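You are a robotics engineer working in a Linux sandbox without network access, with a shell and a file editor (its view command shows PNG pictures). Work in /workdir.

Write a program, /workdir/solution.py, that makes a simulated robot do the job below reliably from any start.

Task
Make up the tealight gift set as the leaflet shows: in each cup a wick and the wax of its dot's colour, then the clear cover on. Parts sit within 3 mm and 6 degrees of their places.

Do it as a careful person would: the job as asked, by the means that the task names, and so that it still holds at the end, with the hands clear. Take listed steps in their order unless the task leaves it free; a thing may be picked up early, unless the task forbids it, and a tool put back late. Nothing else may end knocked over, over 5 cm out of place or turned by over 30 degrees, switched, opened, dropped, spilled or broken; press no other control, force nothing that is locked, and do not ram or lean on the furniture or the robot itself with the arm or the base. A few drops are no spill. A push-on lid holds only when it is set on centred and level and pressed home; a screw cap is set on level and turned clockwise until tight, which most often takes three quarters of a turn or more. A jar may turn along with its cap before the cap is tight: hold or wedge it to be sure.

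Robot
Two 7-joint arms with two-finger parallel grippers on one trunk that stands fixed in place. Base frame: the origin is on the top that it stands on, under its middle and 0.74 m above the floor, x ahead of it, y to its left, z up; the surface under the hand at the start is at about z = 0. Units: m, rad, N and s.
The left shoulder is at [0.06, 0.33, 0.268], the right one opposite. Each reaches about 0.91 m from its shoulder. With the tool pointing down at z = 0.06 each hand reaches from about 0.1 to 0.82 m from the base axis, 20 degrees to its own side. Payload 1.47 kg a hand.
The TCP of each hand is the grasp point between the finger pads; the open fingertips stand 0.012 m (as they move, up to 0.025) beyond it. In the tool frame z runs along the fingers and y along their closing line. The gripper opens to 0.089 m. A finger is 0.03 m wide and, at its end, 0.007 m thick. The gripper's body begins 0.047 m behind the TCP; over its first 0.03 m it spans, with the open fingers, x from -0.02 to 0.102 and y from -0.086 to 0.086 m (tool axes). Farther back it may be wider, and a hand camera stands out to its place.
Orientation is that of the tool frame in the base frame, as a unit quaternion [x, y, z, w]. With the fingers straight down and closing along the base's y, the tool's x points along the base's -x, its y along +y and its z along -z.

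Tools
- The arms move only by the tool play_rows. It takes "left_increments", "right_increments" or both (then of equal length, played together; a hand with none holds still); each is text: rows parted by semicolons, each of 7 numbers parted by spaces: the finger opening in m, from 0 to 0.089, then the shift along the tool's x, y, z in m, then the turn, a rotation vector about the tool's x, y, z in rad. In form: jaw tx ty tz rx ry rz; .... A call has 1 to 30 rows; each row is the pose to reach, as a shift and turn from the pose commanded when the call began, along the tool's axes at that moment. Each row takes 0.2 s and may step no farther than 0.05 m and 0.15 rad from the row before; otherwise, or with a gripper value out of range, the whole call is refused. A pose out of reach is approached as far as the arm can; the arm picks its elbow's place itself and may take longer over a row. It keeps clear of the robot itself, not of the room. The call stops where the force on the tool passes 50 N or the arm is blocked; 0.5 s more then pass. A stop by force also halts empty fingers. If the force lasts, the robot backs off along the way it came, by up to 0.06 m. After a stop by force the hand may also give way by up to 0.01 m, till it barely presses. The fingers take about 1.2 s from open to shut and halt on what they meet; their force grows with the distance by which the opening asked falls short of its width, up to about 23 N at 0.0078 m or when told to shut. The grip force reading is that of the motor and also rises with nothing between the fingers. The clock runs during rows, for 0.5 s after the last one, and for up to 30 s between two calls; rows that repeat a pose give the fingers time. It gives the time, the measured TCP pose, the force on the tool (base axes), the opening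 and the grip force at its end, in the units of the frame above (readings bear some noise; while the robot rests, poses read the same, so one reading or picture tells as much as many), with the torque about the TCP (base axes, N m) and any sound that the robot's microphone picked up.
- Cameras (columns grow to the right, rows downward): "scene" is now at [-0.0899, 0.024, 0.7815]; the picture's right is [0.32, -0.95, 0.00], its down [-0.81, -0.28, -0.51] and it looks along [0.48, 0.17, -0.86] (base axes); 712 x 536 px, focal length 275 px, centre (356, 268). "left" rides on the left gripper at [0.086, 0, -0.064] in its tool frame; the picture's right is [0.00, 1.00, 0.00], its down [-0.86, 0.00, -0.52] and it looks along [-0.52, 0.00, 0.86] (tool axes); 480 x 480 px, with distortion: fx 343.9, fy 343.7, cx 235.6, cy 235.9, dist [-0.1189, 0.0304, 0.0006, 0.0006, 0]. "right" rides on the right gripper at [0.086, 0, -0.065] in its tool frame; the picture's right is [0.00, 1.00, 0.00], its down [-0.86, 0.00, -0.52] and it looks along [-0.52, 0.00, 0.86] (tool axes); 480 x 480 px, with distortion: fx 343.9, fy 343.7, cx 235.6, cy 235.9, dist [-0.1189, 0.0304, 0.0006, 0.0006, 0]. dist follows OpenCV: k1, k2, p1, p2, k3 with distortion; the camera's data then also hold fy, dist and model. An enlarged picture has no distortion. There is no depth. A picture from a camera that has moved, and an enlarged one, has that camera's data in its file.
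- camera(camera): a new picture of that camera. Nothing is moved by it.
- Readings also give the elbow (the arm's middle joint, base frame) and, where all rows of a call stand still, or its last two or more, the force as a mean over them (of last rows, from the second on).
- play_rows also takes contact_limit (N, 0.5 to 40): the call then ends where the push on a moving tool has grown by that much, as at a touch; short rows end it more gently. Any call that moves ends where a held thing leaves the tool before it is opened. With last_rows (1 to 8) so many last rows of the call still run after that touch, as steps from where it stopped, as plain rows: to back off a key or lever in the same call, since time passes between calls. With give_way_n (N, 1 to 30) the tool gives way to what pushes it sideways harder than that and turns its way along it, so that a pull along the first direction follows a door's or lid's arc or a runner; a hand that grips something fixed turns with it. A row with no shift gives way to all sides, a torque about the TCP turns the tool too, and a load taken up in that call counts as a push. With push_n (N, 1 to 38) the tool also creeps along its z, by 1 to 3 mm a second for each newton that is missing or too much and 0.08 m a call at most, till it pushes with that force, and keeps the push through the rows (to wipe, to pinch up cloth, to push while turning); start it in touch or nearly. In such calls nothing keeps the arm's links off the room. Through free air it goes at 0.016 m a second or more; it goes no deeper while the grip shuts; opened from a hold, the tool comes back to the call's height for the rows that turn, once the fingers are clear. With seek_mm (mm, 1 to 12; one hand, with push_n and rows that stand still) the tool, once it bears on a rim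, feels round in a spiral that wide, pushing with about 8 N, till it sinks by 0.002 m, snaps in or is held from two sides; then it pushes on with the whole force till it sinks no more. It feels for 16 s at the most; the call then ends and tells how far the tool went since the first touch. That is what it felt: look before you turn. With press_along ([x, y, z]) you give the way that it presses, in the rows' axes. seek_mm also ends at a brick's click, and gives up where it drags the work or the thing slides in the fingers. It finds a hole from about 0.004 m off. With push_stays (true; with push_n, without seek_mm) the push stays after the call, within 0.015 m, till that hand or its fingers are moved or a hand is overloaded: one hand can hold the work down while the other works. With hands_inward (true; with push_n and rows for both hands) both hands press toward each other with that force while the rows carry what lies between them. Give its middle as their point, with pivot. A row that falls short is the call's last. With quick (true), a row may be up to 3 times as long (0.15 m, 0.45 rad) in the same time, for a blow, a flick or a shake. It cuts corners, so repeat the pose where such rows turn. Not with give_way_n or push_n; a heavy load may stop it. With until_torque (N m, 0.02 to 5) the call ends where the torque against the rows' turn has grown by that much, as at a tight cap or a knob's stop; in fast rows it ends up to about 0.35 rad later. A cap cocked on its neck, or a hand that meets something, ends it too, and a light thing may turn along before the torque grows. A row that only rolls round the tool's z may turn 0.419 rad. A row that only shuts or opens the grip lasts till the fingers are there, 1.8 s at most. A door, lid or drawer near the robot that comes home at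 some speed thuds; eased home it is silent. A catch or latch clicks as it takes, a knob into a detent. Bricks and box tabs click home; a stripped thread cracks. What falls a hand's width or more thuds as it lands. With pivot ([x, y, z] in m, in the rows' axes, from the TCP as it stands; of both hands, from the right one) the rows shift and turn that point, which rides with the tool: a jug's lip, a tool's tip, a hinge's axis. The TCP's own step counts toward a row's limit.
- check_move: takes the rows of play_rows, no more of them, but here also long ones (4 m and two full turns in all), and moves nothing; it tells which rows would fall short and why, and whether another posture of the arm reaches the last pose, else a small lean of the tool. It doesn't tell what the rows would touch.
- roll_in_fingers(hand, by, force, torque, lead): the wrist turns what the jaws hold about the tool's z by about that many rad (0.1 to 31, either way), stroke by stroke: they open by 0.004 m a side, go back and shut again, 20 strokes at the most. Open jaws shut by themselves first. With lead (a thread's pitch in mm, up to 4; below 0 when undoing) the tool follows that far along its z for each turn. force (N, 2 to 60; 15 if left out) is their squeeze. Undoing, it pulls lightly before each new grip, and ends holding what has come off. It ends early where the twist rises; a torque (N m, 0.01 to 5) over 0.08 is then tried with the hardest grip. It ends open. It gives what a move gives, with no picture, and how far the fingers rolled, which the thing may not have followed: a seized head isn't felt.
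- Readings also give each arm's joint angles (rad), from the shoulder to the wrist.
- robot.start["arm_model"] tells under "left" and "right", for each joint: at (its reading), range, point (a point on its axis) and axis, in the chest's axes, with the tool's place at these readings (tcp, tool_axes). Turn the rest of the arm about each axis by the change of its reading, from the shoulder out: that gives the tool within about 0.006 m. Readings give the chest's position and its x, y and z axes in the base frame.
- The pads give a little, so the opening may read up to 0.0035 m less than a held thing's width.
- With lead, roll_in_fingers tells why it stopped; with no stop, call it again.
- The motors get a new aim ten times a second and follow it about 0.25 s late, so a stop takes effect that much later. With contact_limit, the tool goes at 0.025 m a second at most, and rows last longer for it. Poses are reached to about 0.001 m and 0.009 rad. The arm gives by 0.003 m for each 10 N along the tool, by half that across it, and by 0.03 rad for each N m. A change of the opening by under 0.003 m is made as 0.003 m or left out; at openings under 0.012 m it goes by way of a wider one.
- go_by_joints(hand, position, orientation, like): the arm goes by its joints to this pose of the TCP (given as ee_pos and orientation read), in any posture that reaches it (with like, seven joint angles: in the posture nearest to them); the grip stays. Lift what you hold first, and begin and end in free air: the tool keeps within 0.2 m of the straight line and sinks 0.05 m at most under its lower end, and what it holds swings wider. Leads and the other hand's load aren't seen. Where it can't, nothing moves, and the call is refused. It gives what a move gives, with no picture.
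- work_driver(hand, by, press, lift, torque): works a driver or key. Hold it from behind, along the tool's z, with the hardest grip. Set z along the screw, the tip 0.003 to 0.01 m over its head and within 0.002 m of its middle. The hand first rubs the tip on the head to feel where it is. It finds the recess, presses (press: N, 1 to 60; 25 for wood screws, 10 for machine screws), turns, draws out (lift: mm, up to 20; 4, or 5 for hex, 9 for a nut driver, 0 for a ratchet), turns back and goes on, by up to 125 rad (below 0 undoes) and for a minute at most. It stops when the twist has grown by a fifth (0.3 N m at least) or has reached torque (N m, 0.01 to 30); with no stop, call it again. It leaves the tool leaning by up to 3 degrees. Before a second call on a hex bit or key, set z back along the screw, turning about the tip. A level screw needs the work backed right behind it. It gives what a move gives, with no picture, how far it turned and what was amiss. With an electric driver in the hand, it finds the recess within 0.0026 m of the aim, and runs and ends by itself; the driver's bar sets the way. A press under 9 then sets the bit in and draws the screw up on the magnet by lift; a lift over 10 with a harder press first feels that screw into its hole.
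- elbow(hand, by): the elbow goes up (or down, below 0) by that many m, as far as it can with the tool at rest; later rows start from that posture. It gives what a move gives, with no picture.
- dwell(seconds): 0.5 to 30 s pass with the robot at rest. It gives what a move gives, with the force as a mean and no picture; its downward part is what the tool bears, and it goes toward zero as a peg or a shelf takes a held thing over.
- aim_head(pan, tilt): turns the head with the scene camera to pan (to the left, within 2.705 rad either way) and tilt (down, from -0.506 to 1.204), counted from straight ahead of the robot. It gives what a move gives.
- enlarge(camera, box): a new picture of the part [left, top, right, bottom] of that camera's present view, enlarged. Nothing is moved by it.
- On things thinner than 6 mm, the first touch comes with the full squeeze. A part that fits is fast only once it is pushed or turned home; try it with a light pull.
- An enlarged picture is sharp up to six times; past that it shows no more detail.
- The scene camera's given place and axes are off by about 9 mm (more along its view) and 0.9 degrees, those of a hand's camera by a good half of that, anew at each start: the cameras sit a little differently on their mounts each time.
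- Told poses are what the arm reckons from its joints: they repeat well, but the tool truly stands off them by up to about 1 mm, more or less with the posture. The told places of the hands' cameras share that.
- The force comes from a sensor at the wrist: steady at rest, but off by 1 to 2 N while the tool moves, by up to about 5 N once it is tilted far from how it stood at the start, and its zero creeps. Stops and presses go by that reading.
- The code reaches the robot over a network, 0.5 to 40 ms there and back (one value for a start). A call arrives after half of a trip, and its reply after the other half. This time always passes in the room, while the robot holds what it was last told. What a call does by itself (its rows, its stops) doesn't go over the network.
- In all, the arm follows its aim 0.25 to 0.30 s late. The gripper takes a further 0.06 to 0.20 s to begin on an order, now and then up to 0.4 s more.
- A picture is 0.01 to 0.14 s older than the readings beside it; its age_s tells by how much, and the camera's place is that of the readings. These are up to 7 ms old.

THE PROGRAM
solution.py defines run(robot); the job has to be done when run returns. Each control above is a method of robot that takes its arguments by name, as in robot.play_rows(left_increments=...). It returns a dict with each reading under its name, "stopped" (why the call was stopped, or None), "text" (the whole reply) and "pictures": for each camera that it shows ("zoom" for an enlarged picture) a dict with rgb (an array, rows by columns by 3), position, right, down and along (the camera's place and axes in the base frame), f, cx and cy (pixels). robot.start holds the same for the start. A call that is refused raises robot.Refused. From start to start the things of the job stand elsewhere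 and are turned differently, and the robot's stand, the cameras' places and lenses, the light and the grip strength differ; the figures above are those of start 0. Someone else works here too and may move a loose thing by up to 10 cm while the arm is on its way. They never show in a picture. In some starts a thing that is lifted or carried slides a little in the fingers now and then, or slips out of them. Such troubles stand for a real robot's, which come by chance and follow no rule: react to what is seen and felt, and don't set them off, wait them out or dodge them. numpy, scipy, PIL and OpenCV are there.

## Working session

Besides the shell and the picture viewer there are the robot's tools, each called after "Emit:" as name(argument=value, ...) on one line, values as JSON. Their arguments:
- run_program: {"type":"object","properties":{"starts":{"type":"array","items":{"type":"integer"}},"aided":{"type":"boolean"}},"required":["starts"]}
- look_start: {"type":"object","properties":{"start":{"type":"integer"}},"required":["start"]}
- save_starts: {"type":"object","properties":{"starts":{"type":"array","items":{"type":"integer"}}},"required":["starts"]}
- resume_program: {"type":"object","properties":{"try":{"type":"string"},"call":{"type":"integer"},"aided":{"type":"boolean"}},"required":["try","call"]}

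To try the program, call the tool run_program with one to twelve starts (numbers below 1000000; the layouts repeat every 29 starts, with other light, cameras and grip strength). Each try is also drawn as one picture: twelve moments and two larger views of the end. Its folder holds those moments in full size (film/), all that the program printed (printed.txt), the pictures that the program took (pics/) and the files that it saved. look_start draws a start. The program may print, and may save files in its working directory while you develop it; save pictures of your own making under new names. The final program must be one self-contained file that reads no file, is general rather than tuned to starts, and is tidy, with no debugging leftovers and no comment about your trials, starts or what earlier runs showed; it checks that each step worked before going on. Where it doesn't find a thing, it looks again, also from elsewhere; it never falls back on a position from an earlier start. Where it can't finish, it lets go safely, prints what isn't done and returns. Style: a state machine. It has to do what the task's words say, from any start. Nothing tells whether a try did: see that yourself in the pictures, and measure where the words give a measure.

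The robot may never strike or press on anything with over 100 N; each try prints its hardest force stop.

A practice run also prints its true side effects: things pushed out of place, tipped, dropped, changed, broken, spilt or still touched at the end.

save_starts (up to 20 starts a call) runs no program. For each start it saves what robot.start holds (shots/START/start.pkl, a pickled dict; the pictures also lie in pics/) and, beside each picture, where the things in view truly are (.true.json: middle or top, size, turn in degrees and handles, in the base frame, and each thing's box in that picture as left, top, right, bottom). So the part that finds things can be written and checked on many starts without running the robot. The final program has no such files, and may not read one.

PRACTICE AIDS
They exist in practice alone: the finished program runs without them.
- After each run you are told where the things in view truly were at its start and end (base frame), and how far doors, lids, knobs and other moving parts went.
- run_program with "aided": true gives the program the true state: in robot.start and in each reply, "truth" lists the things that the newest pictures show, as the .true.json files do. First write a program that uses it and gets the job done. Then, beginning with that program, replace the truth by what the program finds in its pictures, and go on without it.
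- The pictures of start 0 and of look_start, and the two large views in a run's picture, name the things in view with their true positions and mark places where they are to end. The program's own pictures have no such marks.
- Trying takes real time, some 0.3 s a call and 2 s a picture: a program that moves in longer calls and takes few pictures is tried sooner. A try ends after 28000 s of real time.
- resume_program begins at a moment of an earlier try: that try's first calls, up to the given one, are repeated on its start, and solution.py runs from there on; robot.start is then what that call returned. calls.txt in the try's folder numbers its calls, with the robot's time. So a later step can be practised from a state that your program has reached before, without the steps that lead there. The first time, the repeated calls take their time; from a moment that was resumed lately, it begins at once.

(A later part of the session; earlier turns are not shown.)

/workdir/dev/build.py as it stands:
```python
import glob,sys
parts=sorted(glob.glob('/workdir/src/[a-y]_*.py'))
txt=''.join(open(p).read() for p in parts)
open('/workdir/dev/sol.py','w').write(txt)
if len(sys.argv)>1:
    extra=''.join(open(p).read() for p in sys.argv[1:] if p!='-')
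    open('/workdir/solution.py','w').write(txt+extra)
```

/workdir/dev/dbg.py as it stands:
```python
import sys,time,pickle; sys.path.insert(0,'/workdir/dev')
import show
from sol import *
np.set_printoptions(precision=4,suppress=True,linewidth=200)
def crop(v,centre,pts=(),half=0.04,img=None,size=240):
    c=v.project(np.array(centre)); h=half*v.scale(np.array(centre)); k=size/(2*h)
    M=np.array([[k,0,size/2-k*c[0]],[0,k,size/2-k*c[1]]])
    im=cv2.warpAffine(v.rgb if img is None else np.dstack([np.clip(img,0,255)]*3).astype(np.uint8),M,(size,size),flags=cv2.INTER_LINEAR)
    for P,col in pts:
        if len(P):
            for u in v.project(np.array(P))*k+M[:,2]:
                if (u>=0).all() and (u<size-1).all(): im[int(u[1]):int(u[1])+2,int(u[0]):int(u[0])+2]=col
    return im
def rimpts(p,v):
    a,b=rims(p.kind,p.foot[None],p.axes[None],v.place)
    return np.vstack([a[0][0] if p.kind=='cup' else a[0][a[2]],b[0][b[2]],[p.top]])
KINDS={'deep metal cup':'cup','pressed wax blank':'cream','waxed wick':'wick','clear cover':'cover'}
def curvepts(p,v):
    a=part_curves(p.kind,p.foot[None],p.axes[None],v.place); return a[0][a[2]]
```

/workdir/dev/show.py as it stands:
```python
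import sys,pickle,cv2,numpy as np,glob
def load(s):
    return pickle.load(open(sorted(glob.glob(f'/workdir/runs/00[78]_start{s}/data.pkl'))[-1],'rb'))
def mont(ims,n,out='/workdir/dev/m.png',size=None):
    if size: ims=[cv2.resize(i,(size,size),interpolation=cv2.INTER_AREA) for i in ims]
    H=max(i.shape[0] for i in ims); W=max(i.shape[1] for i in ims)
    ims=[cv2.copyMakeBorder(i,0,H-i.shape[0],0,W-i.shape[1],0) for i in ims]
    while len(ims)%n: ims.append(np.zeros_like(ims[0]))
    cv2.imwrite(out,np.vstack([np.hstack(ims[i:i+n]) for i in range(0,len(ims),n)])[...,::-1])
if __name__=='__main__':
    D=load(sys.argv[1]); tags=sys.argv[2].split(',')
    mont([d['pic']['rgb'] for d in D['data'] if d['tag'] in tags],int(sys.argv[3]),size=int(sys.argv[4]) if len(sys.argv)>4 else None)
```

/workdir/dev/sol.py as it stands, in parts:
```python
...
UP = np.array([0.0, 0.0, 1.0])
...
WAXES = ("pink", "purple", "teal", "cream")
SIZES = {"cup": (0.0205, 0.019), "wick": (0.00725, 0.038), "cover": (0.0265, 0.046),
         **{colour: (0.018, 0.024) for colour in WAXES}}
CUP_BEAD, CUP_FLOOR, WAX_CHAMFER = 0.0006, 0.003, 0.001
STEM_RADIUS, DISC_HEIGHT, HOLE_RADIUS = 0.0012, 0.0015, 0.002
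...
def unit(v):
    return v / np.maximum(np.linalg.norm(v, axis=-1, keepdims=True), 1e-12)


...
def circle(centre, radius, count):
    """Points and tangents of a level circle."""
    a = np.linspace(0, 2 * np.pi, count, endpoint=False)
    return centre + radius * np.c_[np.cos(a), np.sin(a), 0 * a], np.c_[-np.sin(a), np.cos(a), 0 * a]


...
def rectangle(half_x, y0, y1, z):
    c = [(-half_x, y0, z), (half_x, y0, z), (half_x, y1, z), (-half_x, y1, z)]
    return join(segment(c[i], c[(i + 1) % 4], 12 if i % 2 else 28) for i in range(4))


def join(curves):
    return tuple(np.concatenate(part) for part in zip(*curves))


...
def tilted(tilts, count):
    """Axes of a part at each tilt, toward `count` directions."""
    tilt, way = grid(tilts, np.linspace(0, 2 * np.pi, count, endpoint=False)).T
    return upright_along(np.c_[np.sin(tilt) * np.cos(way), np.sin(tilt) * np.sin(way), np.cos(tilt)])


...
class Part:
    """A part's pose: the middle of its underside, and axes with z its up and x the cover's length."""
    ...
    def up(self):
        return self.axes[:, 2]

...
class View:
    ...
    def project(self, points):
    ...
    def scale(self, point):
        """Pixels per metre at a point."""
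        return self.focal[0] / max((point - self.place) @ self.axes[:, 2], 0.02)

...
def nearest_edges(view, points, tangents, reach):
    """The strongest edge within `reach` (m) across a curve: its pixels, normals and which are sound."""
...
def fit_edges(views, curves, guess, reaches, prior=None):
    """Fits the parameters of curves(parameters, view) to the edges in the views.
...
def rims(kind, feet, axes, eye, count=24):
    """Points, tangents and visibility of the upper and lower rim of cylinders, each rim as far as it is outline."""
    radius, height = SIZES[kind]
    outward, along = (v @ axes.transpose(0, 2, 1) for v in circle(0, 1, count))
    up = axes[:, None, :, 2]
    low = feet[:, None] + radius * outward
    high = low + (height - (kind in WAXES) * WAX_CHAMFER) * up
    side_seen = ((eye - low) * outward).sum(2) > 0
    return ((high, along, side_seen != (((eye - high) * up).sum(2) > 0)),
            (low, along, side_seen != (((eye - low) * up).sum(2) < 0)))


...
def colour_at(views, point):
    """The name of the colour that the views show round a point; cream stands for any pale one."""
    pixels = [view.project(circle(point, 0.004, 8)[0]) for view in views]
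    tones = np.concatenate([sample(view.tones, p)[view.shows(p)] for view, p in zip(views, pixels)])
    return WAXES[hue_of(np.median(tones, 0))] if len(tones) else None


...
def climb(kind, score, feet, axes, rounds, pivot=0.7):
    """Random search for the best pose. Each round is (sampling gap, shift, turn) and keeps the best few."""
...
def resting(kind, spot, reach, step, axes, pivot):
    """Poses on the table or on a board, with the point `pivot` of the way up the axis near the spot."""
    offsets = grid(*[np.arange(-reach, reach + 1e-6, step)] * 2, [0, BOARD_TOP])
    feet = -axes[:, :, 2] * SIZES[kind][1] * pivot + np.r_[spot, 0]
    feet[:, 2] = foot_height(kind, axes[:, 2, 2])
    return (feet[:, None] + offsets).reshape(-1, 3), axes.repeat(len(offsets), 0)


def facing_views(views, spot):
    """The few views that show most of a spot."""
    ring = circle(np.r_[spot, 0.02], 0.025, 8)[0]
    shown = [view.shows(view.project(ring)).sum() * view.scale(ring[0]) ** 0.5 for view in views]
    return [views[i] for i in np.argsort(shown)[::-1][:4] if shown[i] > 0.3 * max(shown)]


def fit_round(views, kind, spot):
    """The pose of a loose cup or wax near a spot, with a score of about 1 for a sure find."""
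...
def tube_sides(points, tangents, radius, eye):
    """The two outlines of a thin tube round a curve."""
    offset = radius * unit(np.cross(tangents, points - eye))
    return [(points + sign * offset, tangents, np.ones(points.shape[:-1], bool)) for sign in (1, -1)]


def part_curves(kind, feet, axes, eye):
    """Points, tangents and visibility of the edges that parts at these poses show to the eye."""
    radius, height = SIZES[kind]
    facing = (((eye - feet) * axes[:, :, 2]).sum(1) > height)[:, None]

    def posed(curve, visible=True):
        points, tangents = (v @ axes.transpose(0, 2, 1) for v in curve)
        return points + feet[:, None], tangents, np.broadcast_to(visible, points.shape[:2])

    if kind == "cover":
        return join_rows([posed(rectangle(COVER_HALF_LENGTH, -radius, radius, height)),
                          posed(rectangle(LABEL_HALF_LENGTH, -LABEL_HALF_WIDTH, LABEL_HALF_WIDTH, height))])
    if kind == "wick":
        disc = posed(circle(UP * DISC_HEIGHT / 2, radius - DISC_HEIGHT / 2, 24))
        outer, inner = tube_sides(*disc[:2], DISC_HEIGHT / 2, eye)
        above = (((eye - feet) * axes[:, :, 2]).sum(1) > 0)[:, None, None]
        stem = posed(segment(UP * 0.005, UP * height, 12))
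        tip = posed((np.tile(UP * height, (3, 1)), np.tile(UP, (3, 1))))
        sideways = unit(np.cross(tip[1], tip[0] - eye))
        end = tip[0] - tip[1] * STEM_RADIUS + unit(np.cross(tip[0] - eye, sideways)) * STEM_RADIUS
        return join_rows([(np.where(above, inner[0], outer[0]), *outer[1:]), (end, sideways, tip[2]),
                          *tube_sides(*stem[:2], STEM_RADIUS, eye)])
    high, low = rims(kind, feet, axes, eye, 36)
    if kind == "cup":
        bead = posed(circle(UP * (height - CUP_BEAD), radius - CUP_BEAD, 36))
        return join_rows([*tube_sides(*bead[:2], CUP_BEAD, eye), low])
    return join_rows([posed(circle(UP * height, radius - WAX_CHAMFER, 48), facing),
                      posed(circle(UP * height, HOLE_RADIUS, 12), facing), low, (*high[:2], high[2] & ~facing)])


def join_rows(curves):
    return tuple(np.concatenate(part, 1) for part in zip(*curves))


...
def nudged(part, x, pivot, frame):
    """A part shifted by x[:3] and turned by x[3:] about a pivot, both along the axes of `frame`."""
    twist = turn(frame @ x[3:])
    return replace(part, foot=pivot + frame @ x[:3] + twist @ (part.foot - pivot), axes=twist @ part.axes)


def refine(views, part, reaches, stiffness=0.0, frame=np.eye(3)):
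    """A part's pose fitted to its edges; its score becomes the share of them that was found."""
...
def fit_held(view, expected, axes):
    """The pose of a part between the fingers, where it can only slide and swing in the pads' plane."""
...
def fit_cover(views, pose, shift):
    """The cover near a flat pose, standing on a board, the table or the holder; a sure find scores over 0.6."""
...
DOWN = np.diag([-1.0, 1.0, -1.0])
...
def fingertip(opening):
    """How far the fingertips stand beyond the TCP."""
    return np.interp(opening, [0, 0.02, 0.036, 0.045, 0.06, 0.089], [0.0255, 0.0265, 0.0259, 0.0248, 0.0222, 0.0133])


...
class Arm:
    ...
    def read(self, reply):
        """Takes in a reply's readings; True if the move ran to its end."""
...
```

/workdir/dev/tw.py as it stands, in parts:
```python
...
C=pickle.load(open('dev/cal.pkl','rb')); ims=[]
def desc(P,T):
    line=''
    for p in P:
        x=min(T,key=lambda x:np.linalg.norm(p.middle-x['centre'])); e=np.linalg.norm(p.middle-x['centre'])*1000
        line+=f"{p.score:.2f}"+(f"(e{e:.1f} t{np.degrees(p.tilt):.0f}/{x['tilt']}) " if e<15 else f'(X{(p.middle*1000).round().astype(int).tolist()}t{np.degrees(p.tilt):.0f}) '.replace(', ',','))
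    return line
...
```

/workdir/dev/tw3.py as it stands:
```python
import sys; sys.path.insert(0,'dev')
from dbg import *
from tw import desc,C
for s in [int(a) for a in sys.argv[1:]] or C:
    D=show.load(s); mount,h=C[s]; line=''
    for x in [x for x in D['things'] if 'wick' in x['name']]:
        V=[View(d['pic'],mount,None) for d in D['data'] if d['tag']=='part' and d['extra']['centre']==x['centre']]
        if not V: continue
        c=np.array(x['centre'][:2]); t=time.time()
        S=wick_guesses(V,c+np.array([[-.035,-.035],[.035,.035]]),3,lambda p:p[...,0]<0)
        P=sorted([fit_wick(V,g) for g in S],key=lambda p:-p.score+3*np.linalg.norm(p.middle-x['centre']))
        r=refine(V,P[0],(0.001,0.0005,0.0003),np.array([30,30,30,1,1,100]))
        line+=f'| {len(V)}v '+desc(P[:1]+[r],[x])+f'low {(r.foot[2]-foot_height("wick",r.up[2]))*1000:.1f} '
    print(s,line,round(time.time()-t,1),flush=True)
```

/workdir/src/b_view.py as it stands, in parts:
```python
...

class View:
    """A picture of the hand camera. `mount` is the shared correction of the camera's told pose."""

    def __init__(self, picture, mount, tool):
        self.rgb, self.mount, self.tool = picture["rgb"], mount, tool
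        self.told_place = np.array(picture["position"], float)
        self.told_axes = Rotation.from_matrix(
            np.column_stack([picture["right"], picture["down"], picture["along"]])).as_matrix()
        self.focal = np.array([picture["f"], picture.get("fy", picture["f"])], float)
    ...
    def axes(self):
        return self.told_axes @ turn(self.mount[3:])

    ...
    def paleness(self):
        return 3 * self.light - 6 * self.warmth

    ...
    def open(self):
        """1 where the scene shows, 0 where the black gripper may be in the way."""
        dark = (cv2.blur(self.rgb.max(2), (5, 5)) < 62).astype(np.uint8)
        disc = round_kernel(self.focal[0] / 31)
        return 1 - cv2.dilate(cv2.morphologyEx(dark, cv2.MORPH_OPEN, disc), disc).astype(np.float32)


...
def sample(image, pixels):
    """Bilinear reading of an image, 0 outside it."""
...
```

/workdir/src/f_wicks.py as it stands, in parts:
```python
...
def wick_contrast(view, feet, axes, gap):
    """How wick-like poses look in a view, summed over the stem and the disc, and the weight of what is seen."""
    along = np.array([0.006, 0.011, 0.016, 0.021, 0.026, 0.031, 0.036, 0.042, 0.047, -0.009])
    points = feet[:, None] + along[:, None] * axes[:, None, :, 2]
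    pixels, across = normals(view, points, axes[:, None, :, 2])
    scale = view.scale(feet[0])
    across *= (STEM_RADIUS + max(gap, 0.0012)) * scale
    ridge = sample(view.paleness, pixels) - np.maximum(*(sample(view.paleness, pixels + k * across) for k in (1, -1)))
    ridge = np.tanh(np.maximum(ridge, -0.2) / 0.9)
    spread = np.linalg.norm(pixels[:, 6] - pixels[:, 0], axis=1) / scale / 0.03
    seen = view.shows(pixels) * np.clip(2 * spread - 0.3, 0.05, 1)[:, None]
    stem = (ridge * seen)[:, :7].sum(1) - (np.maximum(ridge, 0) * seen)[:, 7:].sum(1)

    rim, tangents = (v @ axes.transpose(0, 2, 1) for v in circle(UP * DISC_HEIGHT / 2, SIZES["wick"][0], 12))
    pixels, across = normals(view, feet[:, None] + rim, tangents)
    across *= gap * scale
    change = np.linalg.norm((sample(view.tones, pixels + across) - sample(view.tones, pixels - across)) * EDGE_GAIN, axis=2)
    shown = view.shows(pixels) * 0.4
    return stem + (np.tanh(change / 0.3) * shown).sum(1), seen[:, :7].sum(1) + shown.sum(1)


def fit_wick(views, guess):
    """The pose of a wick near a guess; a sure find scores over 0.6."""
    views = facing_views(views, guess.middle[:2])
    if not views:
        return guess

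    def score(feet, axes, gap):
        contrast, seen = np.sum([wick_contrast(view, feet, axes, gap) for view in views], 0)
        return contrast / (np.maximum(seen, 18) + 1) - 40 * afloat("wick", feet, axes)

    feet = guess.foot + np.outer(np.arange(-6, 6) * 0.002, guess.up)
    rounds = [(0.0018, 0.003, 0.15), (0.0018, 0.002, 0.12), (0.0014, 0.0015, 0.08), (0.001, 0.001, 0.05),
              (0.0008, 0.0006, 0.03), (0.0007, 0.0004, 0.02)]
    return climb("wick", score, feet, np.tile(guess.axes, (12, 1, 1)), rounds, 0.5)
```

View /workdir/dev/m.png

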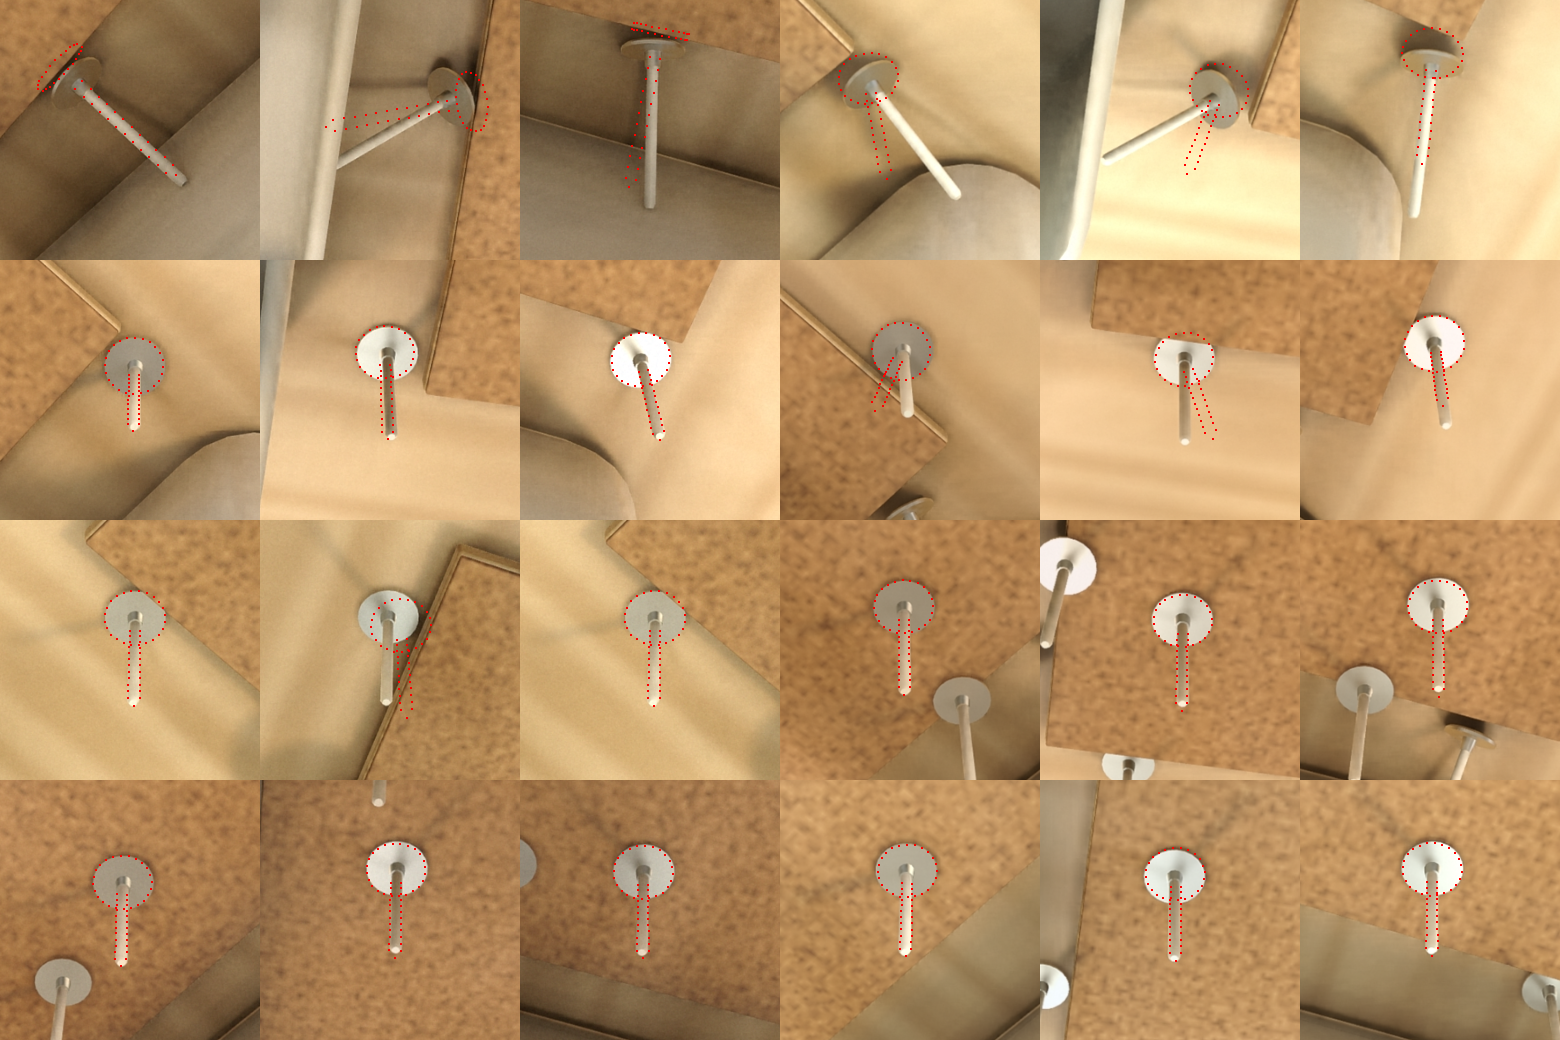

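```bash
cd /workdir && python3 - <<'E'
p='/workdir/src/f_wicks.py'; s=open(p).read()
s=s.replace('''    ridge = sample(view.paleness, pixels) - np.maximum(*(sample(view.paleness, pixels + k * across) for k in (1, -1)))
    ridge = np.tanh(np.maximum(ridge, -0.2) / 0.9)
''','''    change = sample(view.tones, pixels) - sample(view.tones, np.array([pixels + across, pixels - across]))
    pale, shaded = (change @ PALENESS).min(0), (change @ [-3, -3, -3]).min(0)
    ridge = np.tanh(np.maximum(np.maximum(pale, shaded), -0.2) / 0.9)
''')
k=s.index('    feet = guess.foot + np.outer')
s=s[:k]+'''    def seeds(axes, share):
        """Poses with these axes that share the guess's point at some part of the way up."""
        feet = guess.foot + SIZES["wick"][1] * share * (guess.up - axes[:, :, 2])
        return feet, axes

    rounds = [(0.0018, 0.003, 0.15), (0.0016, 0.002, 0.1), (0.0012, 0.001, 0.05), (0.0008, 0.0006, 0.03), (0.0007, 0.0004, 0.02)]
    slanted = tilted([0.5, 0.7, 0.9, 1.1, 1.3, 1.5, 1.73], 32)
    starts = [resting("wick", guess.foot[:2], 0.009, 0.0015, np.eye(3)[None], 0),
              (guess.foot + np.outer(np.arange(-6, 6) * 0.002, guess.up), np.tile(guess.axes, (12, 1, 1))),
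              *(resting("wick", (guess.foot + share * (guess.top - guess.foot))[:2], 0.003, 0.003, slanted, share)
                for share in (0, 0.6))]
    return max((climb("wick", score, feet, axes, rounds, 0.5) for feet, axes in starts), key=lambda part: part.score)
'''
i=s.index('    def seeds'); j=s.index('    rounds = [(0.0018, 0.003')
s=s[:i]+s[j:]
open(p,'w').write(s)
p='/workdir/src/b_view.py'; s=open(p).read()
s=s.replace("return 3 * self.light - 6 * self.warmth","return self.tones @ PALENESS").replace('''class View:''','''PALENESS = np.float32([-6, -6, 3])


class View:''')
open(p,'w').write(s)
E
python3 dev/build.py; (python3 dev/tw3.py 1 9 10 11 13 15 > /tmp/a.txt & python3 dev/tw3.py 21 22 24 25 27 28 > /tmp/b.txt; wait; cat /tmp/a.txt /tmp/b.txt | sed 's/ [0-9.]*([^)]*) low [-0-9.]*//g');  (python3 dev/tw.py 1 9 10 11 13 15 > /tmp/a.txt & python3 dev/tw.py 21 22 24 25 27 28 > /tmp/b.txt; wait; cat /tmp/a.txt /tmp/b.txt)
```

```text
1 | 1v 0.56(e9.9 t106/99) | 3v 0.81(e1.5 t37/39) | 3v 0.81(e1.4 t44/49) | 3v 0.80(e2.1 t1/0)  2.1
9 | 3v 0.80(e1.9 t1/0) | 3v 0.85(e1.5 t1/0) | 3v 0.83(e1.6 t1/0) | 3v 0.79(e1.5 t1/0)  2.5
10 | 3v 0.84(e2.0 t1/0) | 3v 0.75(e1.5 t1/0) | 3v 0.85(e2.2 t2/0) | 3v 0.85(e2.1 t47/50)  2.1
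11 | 1v 0.39(X[453,450,24]t65) | 2v 0.81(e3.1 t1/0) | 3v 0.81(e1.5 t1/0) | 3v 0.85(e2.4 t1/0)  2.2
13 | 3v 0.73(e1.8 t1/0) | 1v 0.48(e8.8 t7/0) | 3v 0.83(e1.8 t45/48) | 3v 0.87(e1.7 t62/64)  2.2
15 | 3v 0.83(e1.5 t2/0) | 3v 0.83(e1.7 t1/0) | 3v 0.80(e1.7 t1/0) | 3v 0.85(e1.5 t2/0)  2.1
21 | 3v 0.82(e1.5 t1/0) | 3v 0.83(e1.7 t1/0) | 3v 0.81(e2.0 t1/0) | 3v 0.85(e1.2 t97/99)  2.5
22 | 2v 0.78(e1.9 t1/0) | 3v 0.85(e1.8 t1/0) | 3v 0.85(e1.4 t1/0) | 3v 0.84(e1.6 t1/0)  2.2
24 | 3v 0.86(e2.1 t96/99) | 3v 0.82(e2.2 t40/42) | 3v 0.78(e2.3 t2/0) | 3v 0.82(e2.3 t2/0)  2.1
25 | 3v 0.80(e1.5 t2/0) | 3v 0.80(e1.9 t1/0) | 3v 0.84(e2.1 t2/0) | 3v 0.82(e1.4 t0/0)  2.4
27 | 3v 0.85(e2.8 t0/0) | 2v 0.75(e3.4 t0/0) | 3v 0.83(e2.9 t1/0) | 3v 0.82(e2.6 t1/0)  3.3
28 | 3v 0.84(e3.8 t2/0) | 3v 0.76(e3.5 t0/0) | 3v 0.82(e3.7 t1/0) | 3v 0.86(e3.4 t44/46)  2.2
1 [3, 11, 5, 0] 0.73(e2.1 t1/0) 0.72(e1.9 t96/99) 0.71(e2.0 t96/99) 0.65(e1.0 t45/49) 0.60(e0.5 t34/39) 0.55(e3.6 t33/49) 0.46(X[187,599,27]t36) 0.45(X[187,592,28]t38)  2.5 8.8
9 [3, 2, 0, 1] 0.75(e2.0 t1/0) 0.73(e1.9 t2/0) 0.72(e1.7 t1/0) 0.54(e1.8 t1/0) 0.41(X[184,690,15]t74) 0.41(X[183,689,13]t70) 0.40(X[182,691,10]t78) 0.36(X[186,698,22]t46)  2.4 9.4
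10 [1, 2, 3, 8] 0.78(e1.9 t0/0) 0.77(e1.9 t0/0) 0.74(e2.4 t1/0) 0.73(e2.2 t1/0) 0.72(e3.2 t45/50) 0.71(e3.3 t46/50) 0.68(e3.1 t1/0) 0.68(e3.3 t0/0)  2.4 9.2
11 [7, 1, 3, 2] 0.81(e2.4 t1/0) 0.80(e2.4 t1/0) 0.77(e2.6 t99/99) 0.77(e2.5 t98/99) 0.76(e2.3 t1/0) 0.75(e2.1 t1/0) 0.45(X[369,736,17]t80) 0.41(X[384,734,29]t42)  2.4 7.8
13 [14, 10, 13, 3] 0.83(e1.7 t60/64) 0.79(e3.1 t75/64) 0.75(e6.6 t47/64) 0.60(e3.4 t58/48) 0.59(e2.8 t51/48) 0.57(e1.9 t1/0) 0.47(X[384,706,19]t43) 0.47(X[384,706,20]t40)  2.4 7.9
15 [0, 1, 2, 3] 0.76(e1.7 t1/0) 0.76(e1.8 t2/0) 0.75(e1.6 t0/0) 0.74(e1.6 t1/0) 0.73(e1.0 t2/0) 0.70(e1.2 t1/0) 0.70(e1.4 t1/0) 0.70(e1.3 t0/0)  2.4 8.3
21 [3, 1, 2, 5] 0.79(e1.1 t98/99) 0.79(e2.3 t1/0) 0.79(e2.4 t1/0) 0.74(e2.2 t1/0) 0.74(e2.1 t1/0) 0.73(e1.8 t1/0) 0.73(e1.8 t1/0) 0.59(e1.7 t8/0)  2.4 7.8
22 [14, 1, 0, 2] 0.79(e1.7 t1/0) 0.76(e1.1 t2/0) 0.72(e1.6 t1/0) 0.52(X[249,-286,14]t69) 0.51(X[227,-280,19]t36) 0.43(X[198,-282,20]t26) 0.41(X[158,532,28]t24) 0.38(X[125,557,24]t49)  2.8 7.8
24 [4, 9, 1, 0] 0.72(e2.6 t1/0) 0.69(e2.1 t97/99) 0.61(e2.6 t1/0) 0.61(e2.5 t1/0) 0.59(e7.4 t84/99) 0.59(e7.6 t85/99) 0.52(e2.6 t38/42) 0.50(e3.3 t37/42)  3.5 11.3
25 [2, 1, 0, 14] 0.77(e1.7 t2/0) 0.72(e1.8 t1/0) 0.69(e1.6 t1/0) 0.50(e2.4 t1/0) 0.41(X[123,623,24]t59) 0.38(X[125,476,16]t53) 0.38(X[122,490,19]t42) 0.38(X[125,477,17]t52)  2.5 6.8
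27 [1, 8, 0, 2] 0.75(e2.5 t1/0) 0.74(e2.6 t0/0) 0.74(e2.8 t1/0) 0.74(e2.6 t0/0) 0.73(e2.3 t1/0) 0.73(e1.9 t1/0) 0.62(e3.3 t10/0) 0.53(e1.7 t1/0)  2.4 8.8
28 [0, 2, 1, 14] 0.77(e3.4 t1/0) 0.76(e3.4 t1/0) 0.75(e3.4 t1/0) 0.72(e3.3 t1/0) 0.62(e3.4 t1/0) 0.42(X[195,618,24]t31) 0.42(X[187,692,24]t66) 0.42(X[188,581,28]t40)  2.4 8.6
```

```bash
cd /workdir && cat > /tmp/t.py <<'E'
import sys; sys.path.insert(0,'dev')
from dbg import *
import sol
from tw import desc,C
np.set_printoptions(precision=2)
ims=[]; R={'cup':[],'wax':[]}
def model(kind,p,g,eye):
    out=[]
    def posed(c,vis=True): return c[0]@p.axes.T+p.foot,c[1]@p.axes.T,np.broadcast_to(vis,len(c[0]))
    def side(r,z):
        c=posed(circle(UP*z,r,36)); o=c[0]-(p.foot+p.up*z); return c[0],c[1],((eye-c[0])*o).sum(1)>0.0004
    if kind=='cup':
        b=posed(circle(UP*(0.019-g[1]),g[0]-g[1],36)); out=tube_sides(b[0],b[1],g[1],eye)+[side(g[2],g[3])]
    else: out=[posed(circle(UP*0.024,g[0],48)),posed(circle(UP*0.024,g[1],12)),side(g[2],g[3])]
    return join(out)
for s in C:
    D=show.load(s); mount,h=C[s]
    for x in [x for x in D['things'] if 'metal cup' in x['name'] or 'blank' in x['name']]:
        V=[View(d['pic'],mount,None) for d in D['data'] if d['tag']=='part' and d['extra']['centre']==x['centre']]
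        if len(V)<3: continue
        kind='cup' if 'cup' in x['name'] else colour_at(V,np.array(x['centre'])+[0,0,0.01])
        p=fit_round(V,kind,np.array(x['centre'][:2])); r=refine(V,p,(0.001,0.0005,0.0003),np.array([30,30,30,1,1,1]))
        g0=np.array([0.0205,0.0006,0.0205,0] if kind=='cup' else [0.017,0.002,0.018,0])
        cv=lambda y,v:model(kind,nudged(r,y[:6],r.top,np.eye(3)),y[6:],v.place)
        y,sh=fit_edges(V,cv,np.r_[np.zeros(6),g0],(0.001,0.0005,0.0003),lambda y:y[5:6]*10)
        print(s,kind,desc([p,r],[x]),y[6:]*1000,round(sh,2)); R['cup' if kind=='cup' else 'wax'].append(y[6:])
        if len(R['cup' if kind=='cup' else 'wax'])<=2:
            for v in V: c=cv(y,v); ims.append(crop(v,r.middle,[(c[0][c[2]],(255,0,0))],half=0.028,size=380))
for k in R: print(k,np.median(R[k],0)*1000)
show.mont(ims,4)
E
python3 /tmp/t.py
```

```text
1 purple 1.08(e1.3 t30/28) 0.69(e1.2 t28/28)  [17.44  1.95 17.89  0.9 ] 0.91
9 pink 1.03(e2.0 t22/22) 0.54(e1.5 t21/22)  [18.13  2.03 18.22  0.81] 0.61
9 purple 1.07(e1.4 t24/22) 0.67(e1.3 t22/22)  [17.64  2.01 17.79  0.7 ] 0.84
10 cup 1.04(e1.2 t25/24) 0.73(e1.4 t26/24)  [20.3   0.4  19.94  0.4 ] 0.76
11 pink 1.07(e2.2 t27/29) 0.74(e2.0 t28/29)  [18.02  2.02 17.97  0.94] 0.74
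11 cup 1.06(e1.8 t20/20) 0.81(e1.8 t21/20)  [20.33 -0.02 20.62  2.56] 0.86
13 pink 1.08(e1.9 t25/24) 0.78(e1.2 t23/24)  [17.47  1.99 18.07  1.28] 0.87
13 cup 1.07(e1.6 t23/23) 0.84(e1.3 t23/23)  [20.33 -0.02 20.83  4.23] 0.86
13 purple 1.08(e1.9 t28/29) 0.79(e2.1 t28/29)  [17.87  1.95 17.81  0.78] 0.85
15 teal 1.02(e1.7 t19/17) 0.73(e1.7 t17/17)  [17.37  1.97 17.9   1.34] 0.81
22 cup 1.06(e1.2 t26/27) 0.78(e1.9 t27/27)  [20.46  0.49 19.74  1.11] 0.8
22 cream 0.99(e2.2 t24/20) 0.69(e2.0 t21/20)  [17.34  2.01 18.03  1.14] 0.86
22 cup 1.07(e1.1 t17/18) 0.82(e1.5 t19/18)  [20.36 -0.   20.35  1.45] 0.89
25 purple 1.07(e1.5 t30/30) 0.77(e1.4 t30/30)  [17.18  1.93 18.11  1.02] 0.86
28 cup 1.03(e4.1 t28/28) 0.73(e4.1 t30/28)  [20.41  0.45 19.33  0.41] 0.71
cup [20.35  0.2  20.15  1.28]
wax [17.47  1.99 17.97  0.94]
```

View /workdir/dev/m.png

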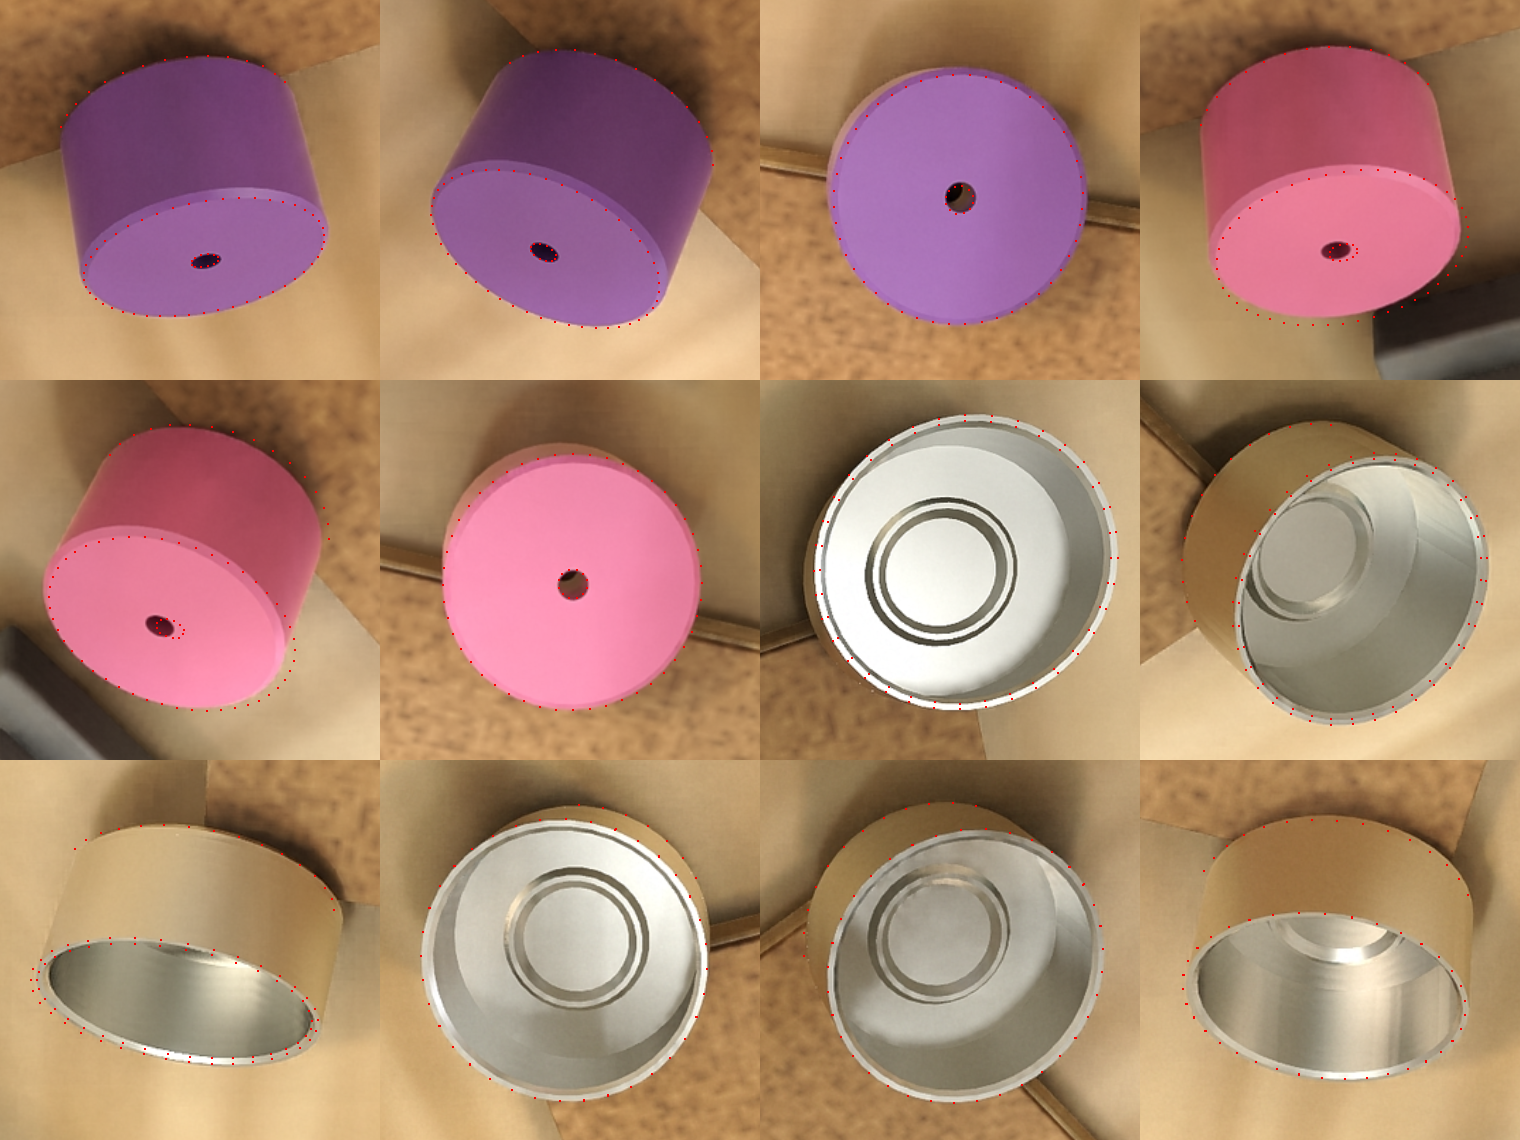

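```bash
cd /workdir && python3 - <<'E'
p='/workdir/src/e_edges.py'; s=open(p).read()
i=s.index("    high, low = rims(kind, feet, axes, eye, 36)"); j=s.index("def join_rows")
s=s[:i]+'''    high, low = rims(kind, feet, axes, eye, 48)
    if kind == "cup":
        return join_rows([(*high[:2], high[2] | facing), posed(circle(UP * height, CUP_MOUTH, 48), facing), low])
    outward = unit(high[0] - high[0].mean(1, keepdims=True))
    side_seen = ((eye - high[0]) * outward).sum(2) > 0
    bevel_seen = ((eye - high[0]) * (outward + axes[:, None, :, 2])).sum(2) > 0
    return join_rows([posed(circle(UP * height, radius - CHAMFER, 48), facing & (side_seen | ~bevel_seen)),
                      posed(circle(UP * height, HOLE_RADIUS, 16), facing), (*high[:2], bevel_seen), low])


'''+s[j:]
open(p,'w').write(s)
p='/workdir/src/d_parts.py'; s=open(p).read()
s=s.replace('''    low = feet[:, None] + radius * outward
    high = low + (height - (kind in WAXES) * WAX_CHAMFER) * up''','''    low = feet[:, None] + radius * outward + CHAMFER * up
    high = low + (height - CHAMFER - (kind in WAXES) * CHAMFER) * up''')
open(p,'w').write(s)
p='/workdir/src/a_head.py'; s=open(p).read()
s=s.replace('"cup": (0.0205, 0.019)','"cup": (0.02035, 0.019)').replace("CUP_BEAD, CUP_FLOOR, WAX_CHAMFER = 0.0006, 0.003, 0.001","CUP_MOUTH, CUP_FLOOR, CHAMFER = 0.0193, 0.003, 0.001")
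open(p,'w').write(s)
E
python3 dev/build.py; cat > /tmp/t.py <<'E'
import sys; sys.path.insert(0,'dev')
from dbg import *
import sol
np.set_printoptions(precision=2)
ims=[]
for run in ['009_start8','009_start20']:
    DD=pickle.load(open(f'runs/{run}/data.pkl','rb')); D=DD['data']; n={}
    for d in D:
        k=d['tag'].split()[0]
        if d['tag'].endswith(('high','low')) and d['w']>0.001 and abs(d['w']-0.0367)>3e-4 and k!='wick':
            kind={'wax':'cream'}.get(k,k); v=View(d['pic'],DD['mount'],None); v.open=np.ones((480,480),np.float32)
            i=n[d['tag']]=n.get(d['tag'],-1)+1
            depth={'cup':0.008,'wick':0.012,'wax':[0.005,0.009,0.009,0.012][i%4],'cover':0.02}[k]
            top=d['p']+d['R'][:,2]*(fingertip(d['w'])-depth); ax=d['R']@DOWN
            e=Part(kind,top-ax[:,2]*SIZES[kind][1],ax); t=time.time()
            p=fit_held(v,e,d['R'])
            # signed residual by curve
            P,T,S=[a[0] for a in part_curves(kind,p.foot[None],p.axes[None],v.place)]
            px,ac,snd=nearest_edges(v,P,T,0.0004); r=((px-v.project(P))*ac).sum(1)/v.scale(p.top)*1000; ok=snd&S
            cuts={'cup':[0,48,96,144],'cream':[0,48,64,112,160],'cover':[0,28,40,68,80,108,120,148,160]}[kind]
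            res=[f'{np.median(r[a:b][ok[a:b]]):.2f}/{ok[a:b].sum()}' if ok[a:b].any() else '-' for a,b in zip(cuts,cuts[1:])]
            if d['tag'].endswith('high') or k=='cover': print(run[-2:],d['tag'],'top',(p.top-e.top)@d['R']*1000,'rot',np.degrees(Rotation.from_matrix(p.axes@e.axes.T).as_rotvec()@d['R'])[:2],round(p.score,2),*res)
            if d['tag'].endswith('high') and i==0: ims.append(crop(v,p.top if k=='cover' else p.middle,[(curvepts(p,v),(255,0,0))],half=0.075 if k=='cover' else 0.026,size=480))
show.mont(ims,3)
E
python3 /tmp/t.py
```

```text
t8 cup high top [-3.4  -0.17  1.44] rot [-0.24  1.16] 0.83 0.01/46 -0.08/46 0.04/21
t8 cup high top [-2.95 -0.12  1.13] rot [-0.07  1.19] 0.84 -0.01/43 -0.07/47 0.06/21
t8 cup high top [-2.95 -0.34  2.1 ] rot [0.76 1.21] 0.83 -0.02/43 -0.02/46 0.03/21
t8 cup high top [-0.37 -0.07 -1.79] rot [-0.07  0.31] 0.92 0.08/47 -0.15/41 0.05/21
t8 wax high top [-0.71 -0.02 -0.65] rot [-0.09  0.51] 0.98 -0.00/31 0.00/16 0.00/38 -0.02/21
t8 wax high top [-1.92  0.04  0.09] rot [-0.09  0.45] 1.0 -0.00/32 -0.02/16 -0.01/37 -0.00/21
t8 wax high top [-1.69  0.04 -0.66] rot [0.14 0.2 ] 1.0 -0.01/32 -0.04/16 -0.01/37 0.01/21
t8 wax high top [-0.79  0.07 -1.26] rot [-0.25  0.2 ] 0.97 -0.01/33 -0.01/16 0.00/36 -0.00/21
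t8 cover high top [-4.41  0.11  1.57] rot [0.12 1.18] 0.7 0.50/25 - 0.45/27 - -0.06/28 -0.00/12 -0.16/28 0.00/12
t8 cover low top [-4.31  0.33  1.4 ] rot [0.11 1.07] 0.72 0.52/25 - 0.52/27 - -0.06/28 -0.00/12 -0.12/28 0.00/12
20 cup high top [ 0.71  1.06 -0.38] rot [-0.43 -0.35] 0.92 -0.02/45 0.13/40 0.00/21
20 cup high top [ 1.51  1.15 -0.16] rot [ 0.22 -0.49] 0.91 -0.05/47 0.20/48 -0.02/21
20 cup high top [-0.6   1.2   1.89] rot [0.27 0.59] 0.88 0.03/42 -0.05/46 0.05/21
20 wax high top [ 1.37  1.19 -0.18] rot [-0.36 -0.43] 0.99 0.01/32 0.07/16 -0.00/37 0.00/21
20 wax high top [ 0.73  1.25 -0.44] rot [-0.07 -0.45] 1.0 -0.00/34 0.05/16 -0.00/35 -0.02/21
20 wax high top [ 0.56  1.36 -0.47] rot [ 0.1  -0.42] 1.0 -0.00/34 0.04/16 0.00/35 -0.01/21
20 wax high top [ 1.44  1.18 -0.71] rot [-0.34 -0.68] 0.95 -0.02/34 0.08/16 0.03/34 -0.02/21
20 cover high top [1.83 0.02 2.46] rot [-0.61  1.6 ] 0.69 0.13/15 - 0.36/24 - 0.06/27 -0.06/12 -0.05/28 -0.03/12
20 cover low top [1.76 0.44 2.87] rot [-0.61  1.65] 0.75 0.07/17 - 0.34/25 - -0.04/26 -0.05/12 -0.07/28 -0.02/12
```

View /workdir/dev/m.png

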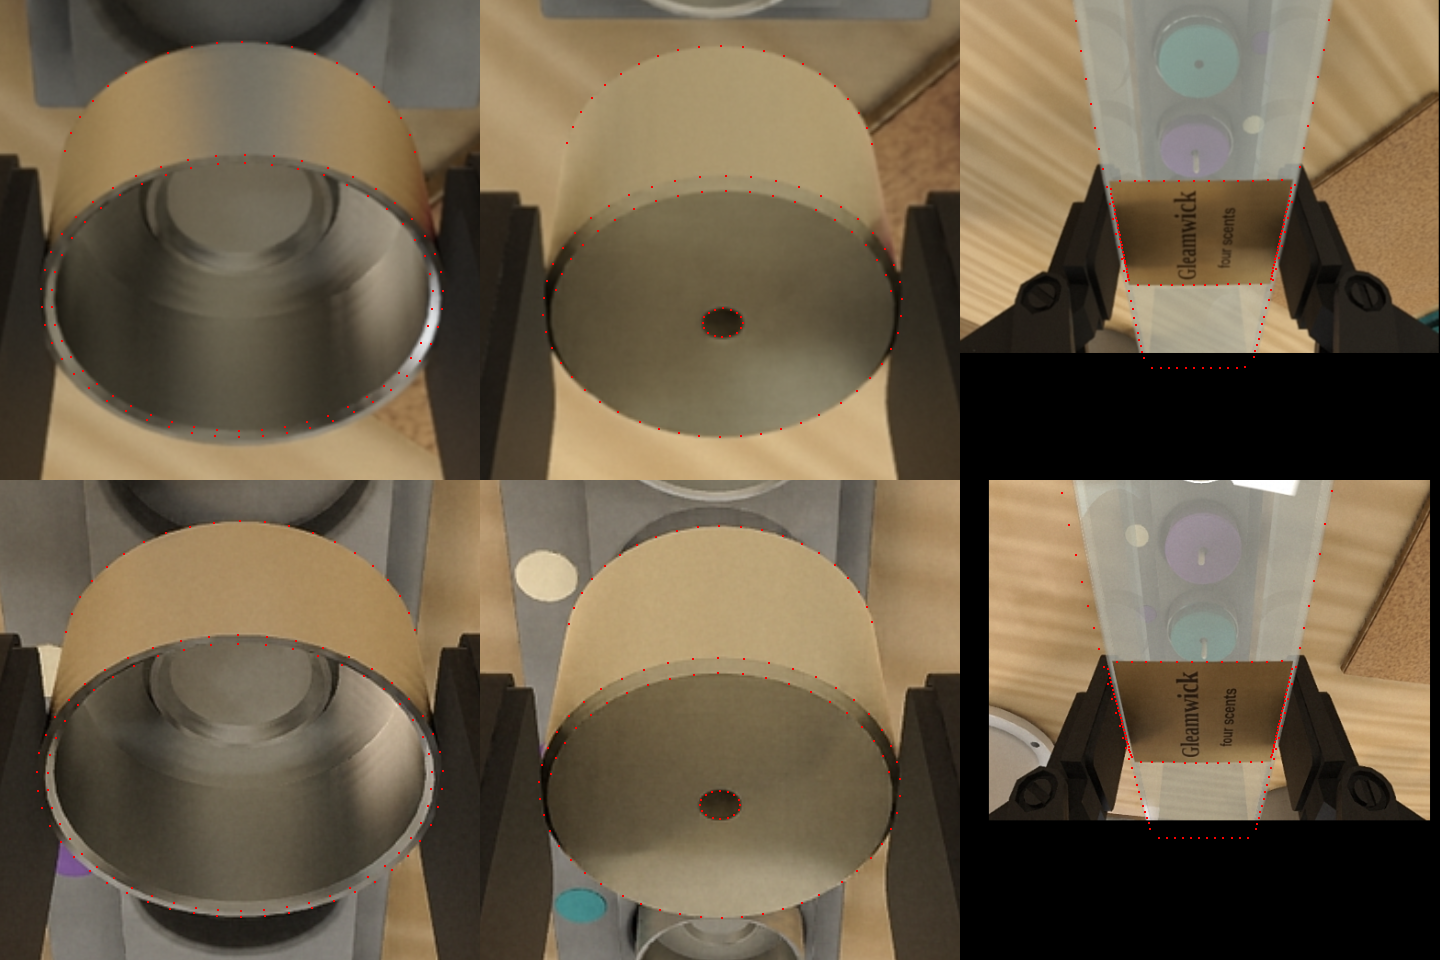

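```bash
cd /workdir && cat > /tmp/t.py <<'E'
import sys; sys.path.insert(0,'dev')
from dbg import *
from tw import desc,C
np.set_printoptions(precision=2)
ims=[]; R=[]
for s in C:
    D=show.load(s); mount,h=C[s]
    x=[x for x in D['things'] if 'cover' in x['name']][0]
    V=[View(d['pic'],mount,None) for d in D['data'] if d['tag']=='part' and d['extra']['centre']==x['centre']]
    V+=facing_views([View(d['pic'],mount,None) for d in D['data'] if d['tag']=='survey'],x['centre'][:2])[:2]
    p=fit_cover(V,np.r_[x['centre'][:2],np.radians(x['yaw'])],0.006)
    def cv(y,v):
        q=nudged(p,y[:6],p.top,np.eye(3)); P,T=join([rectangle(y[6],-y[7],y[7],0.046),rectangle(y[8],-y[9],y[9],0.046)])
        return P@q.axes.T+q.foot,T@q.axes.T,np.ones(len(P),bool)
    y,sh=fit_edges(V,cv,np.r_[np.zeros(6),0.1045,0.0265,0.026,0.0255],(0.002,0.001,0.0005,0.0003),lambda y:np.r_[y[3:5]*300,y[2]*3000])
    print(s,len(V),round(p.score,2),y*1000,round(sh,2)); R.append(y)
    if s in(1,10): c=cv(y,0); ims.append(crop(V[0],p.top,[(c[0],(255,0,0))],half=0.12,size=600))
print(np.median(R,0)*1000); show.mont(ims,2)
E
python3 /tmp/t.py
```

```text
1 4 0.78 [ -0.73   0.76  -0.51   0.64   6.38  -9.63 104.82  26.98  25.07  27.06] 0.83
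9 4 0.85 [ -0.1   -0.28  -0.45   1.05  -4.15   5.08 104.86  26.92  24.96  27.05] 0.65
10 4 0.87 [  0.13   0.15  -0.46  -2.94   3.55  -0.03 104.68  26.91  25.07  27.01] 0.75
11 4 0.86 [ -0.43  -0.41  -0.94   1.84   7.44  -1.99 104.71  26.95  25.04  27.06] 0.71
13 4 0.87 [  0.04   0.36  -0.69   0.41   2.05   2.92 104.73  27.01  25.82  27.11] 0.82
15 4 0.84 [  0.12   0.24  -1.01   1.29   9.49  -4.46 104.47  26.97  24.49  27.07] 0.82
21 4 0.8 [ -0.28   0.63  -0.56  -2.79   0.02  -9.78 104.74  26.99  25.26  27.09] 0.71
22 4 0.87 [ -0.35   0.02  -0.52   0.88   8.6    6.39 104.9   26.97  25.21  27.08] 0.84
24 4 0.87 [  0.61   0.36   0.12  -1.92   2.73   3.16 104.74  26.94  24.81  27.04] 0.78
25 4 0.85 [ -0.81   0.13  -0.57  -0.14   4.2  -10.86 104.85  26.97  25.11  27.06] 0.85
27 4 0.86 [  0.34   0.16  -0.74  -4.97  -0.2    3.69 105.17  27.05  25.14  27.18] 0.81
28 4 0.87 [ -0.25   0.47  -1.68   3.54  17.35   0.6  105.3   27.01  24.91  27.12] 0.76
[ -0.18   0.2   -0.56   0.52   3.87   0.28 104.78  26.97  25.07  27.07]
```

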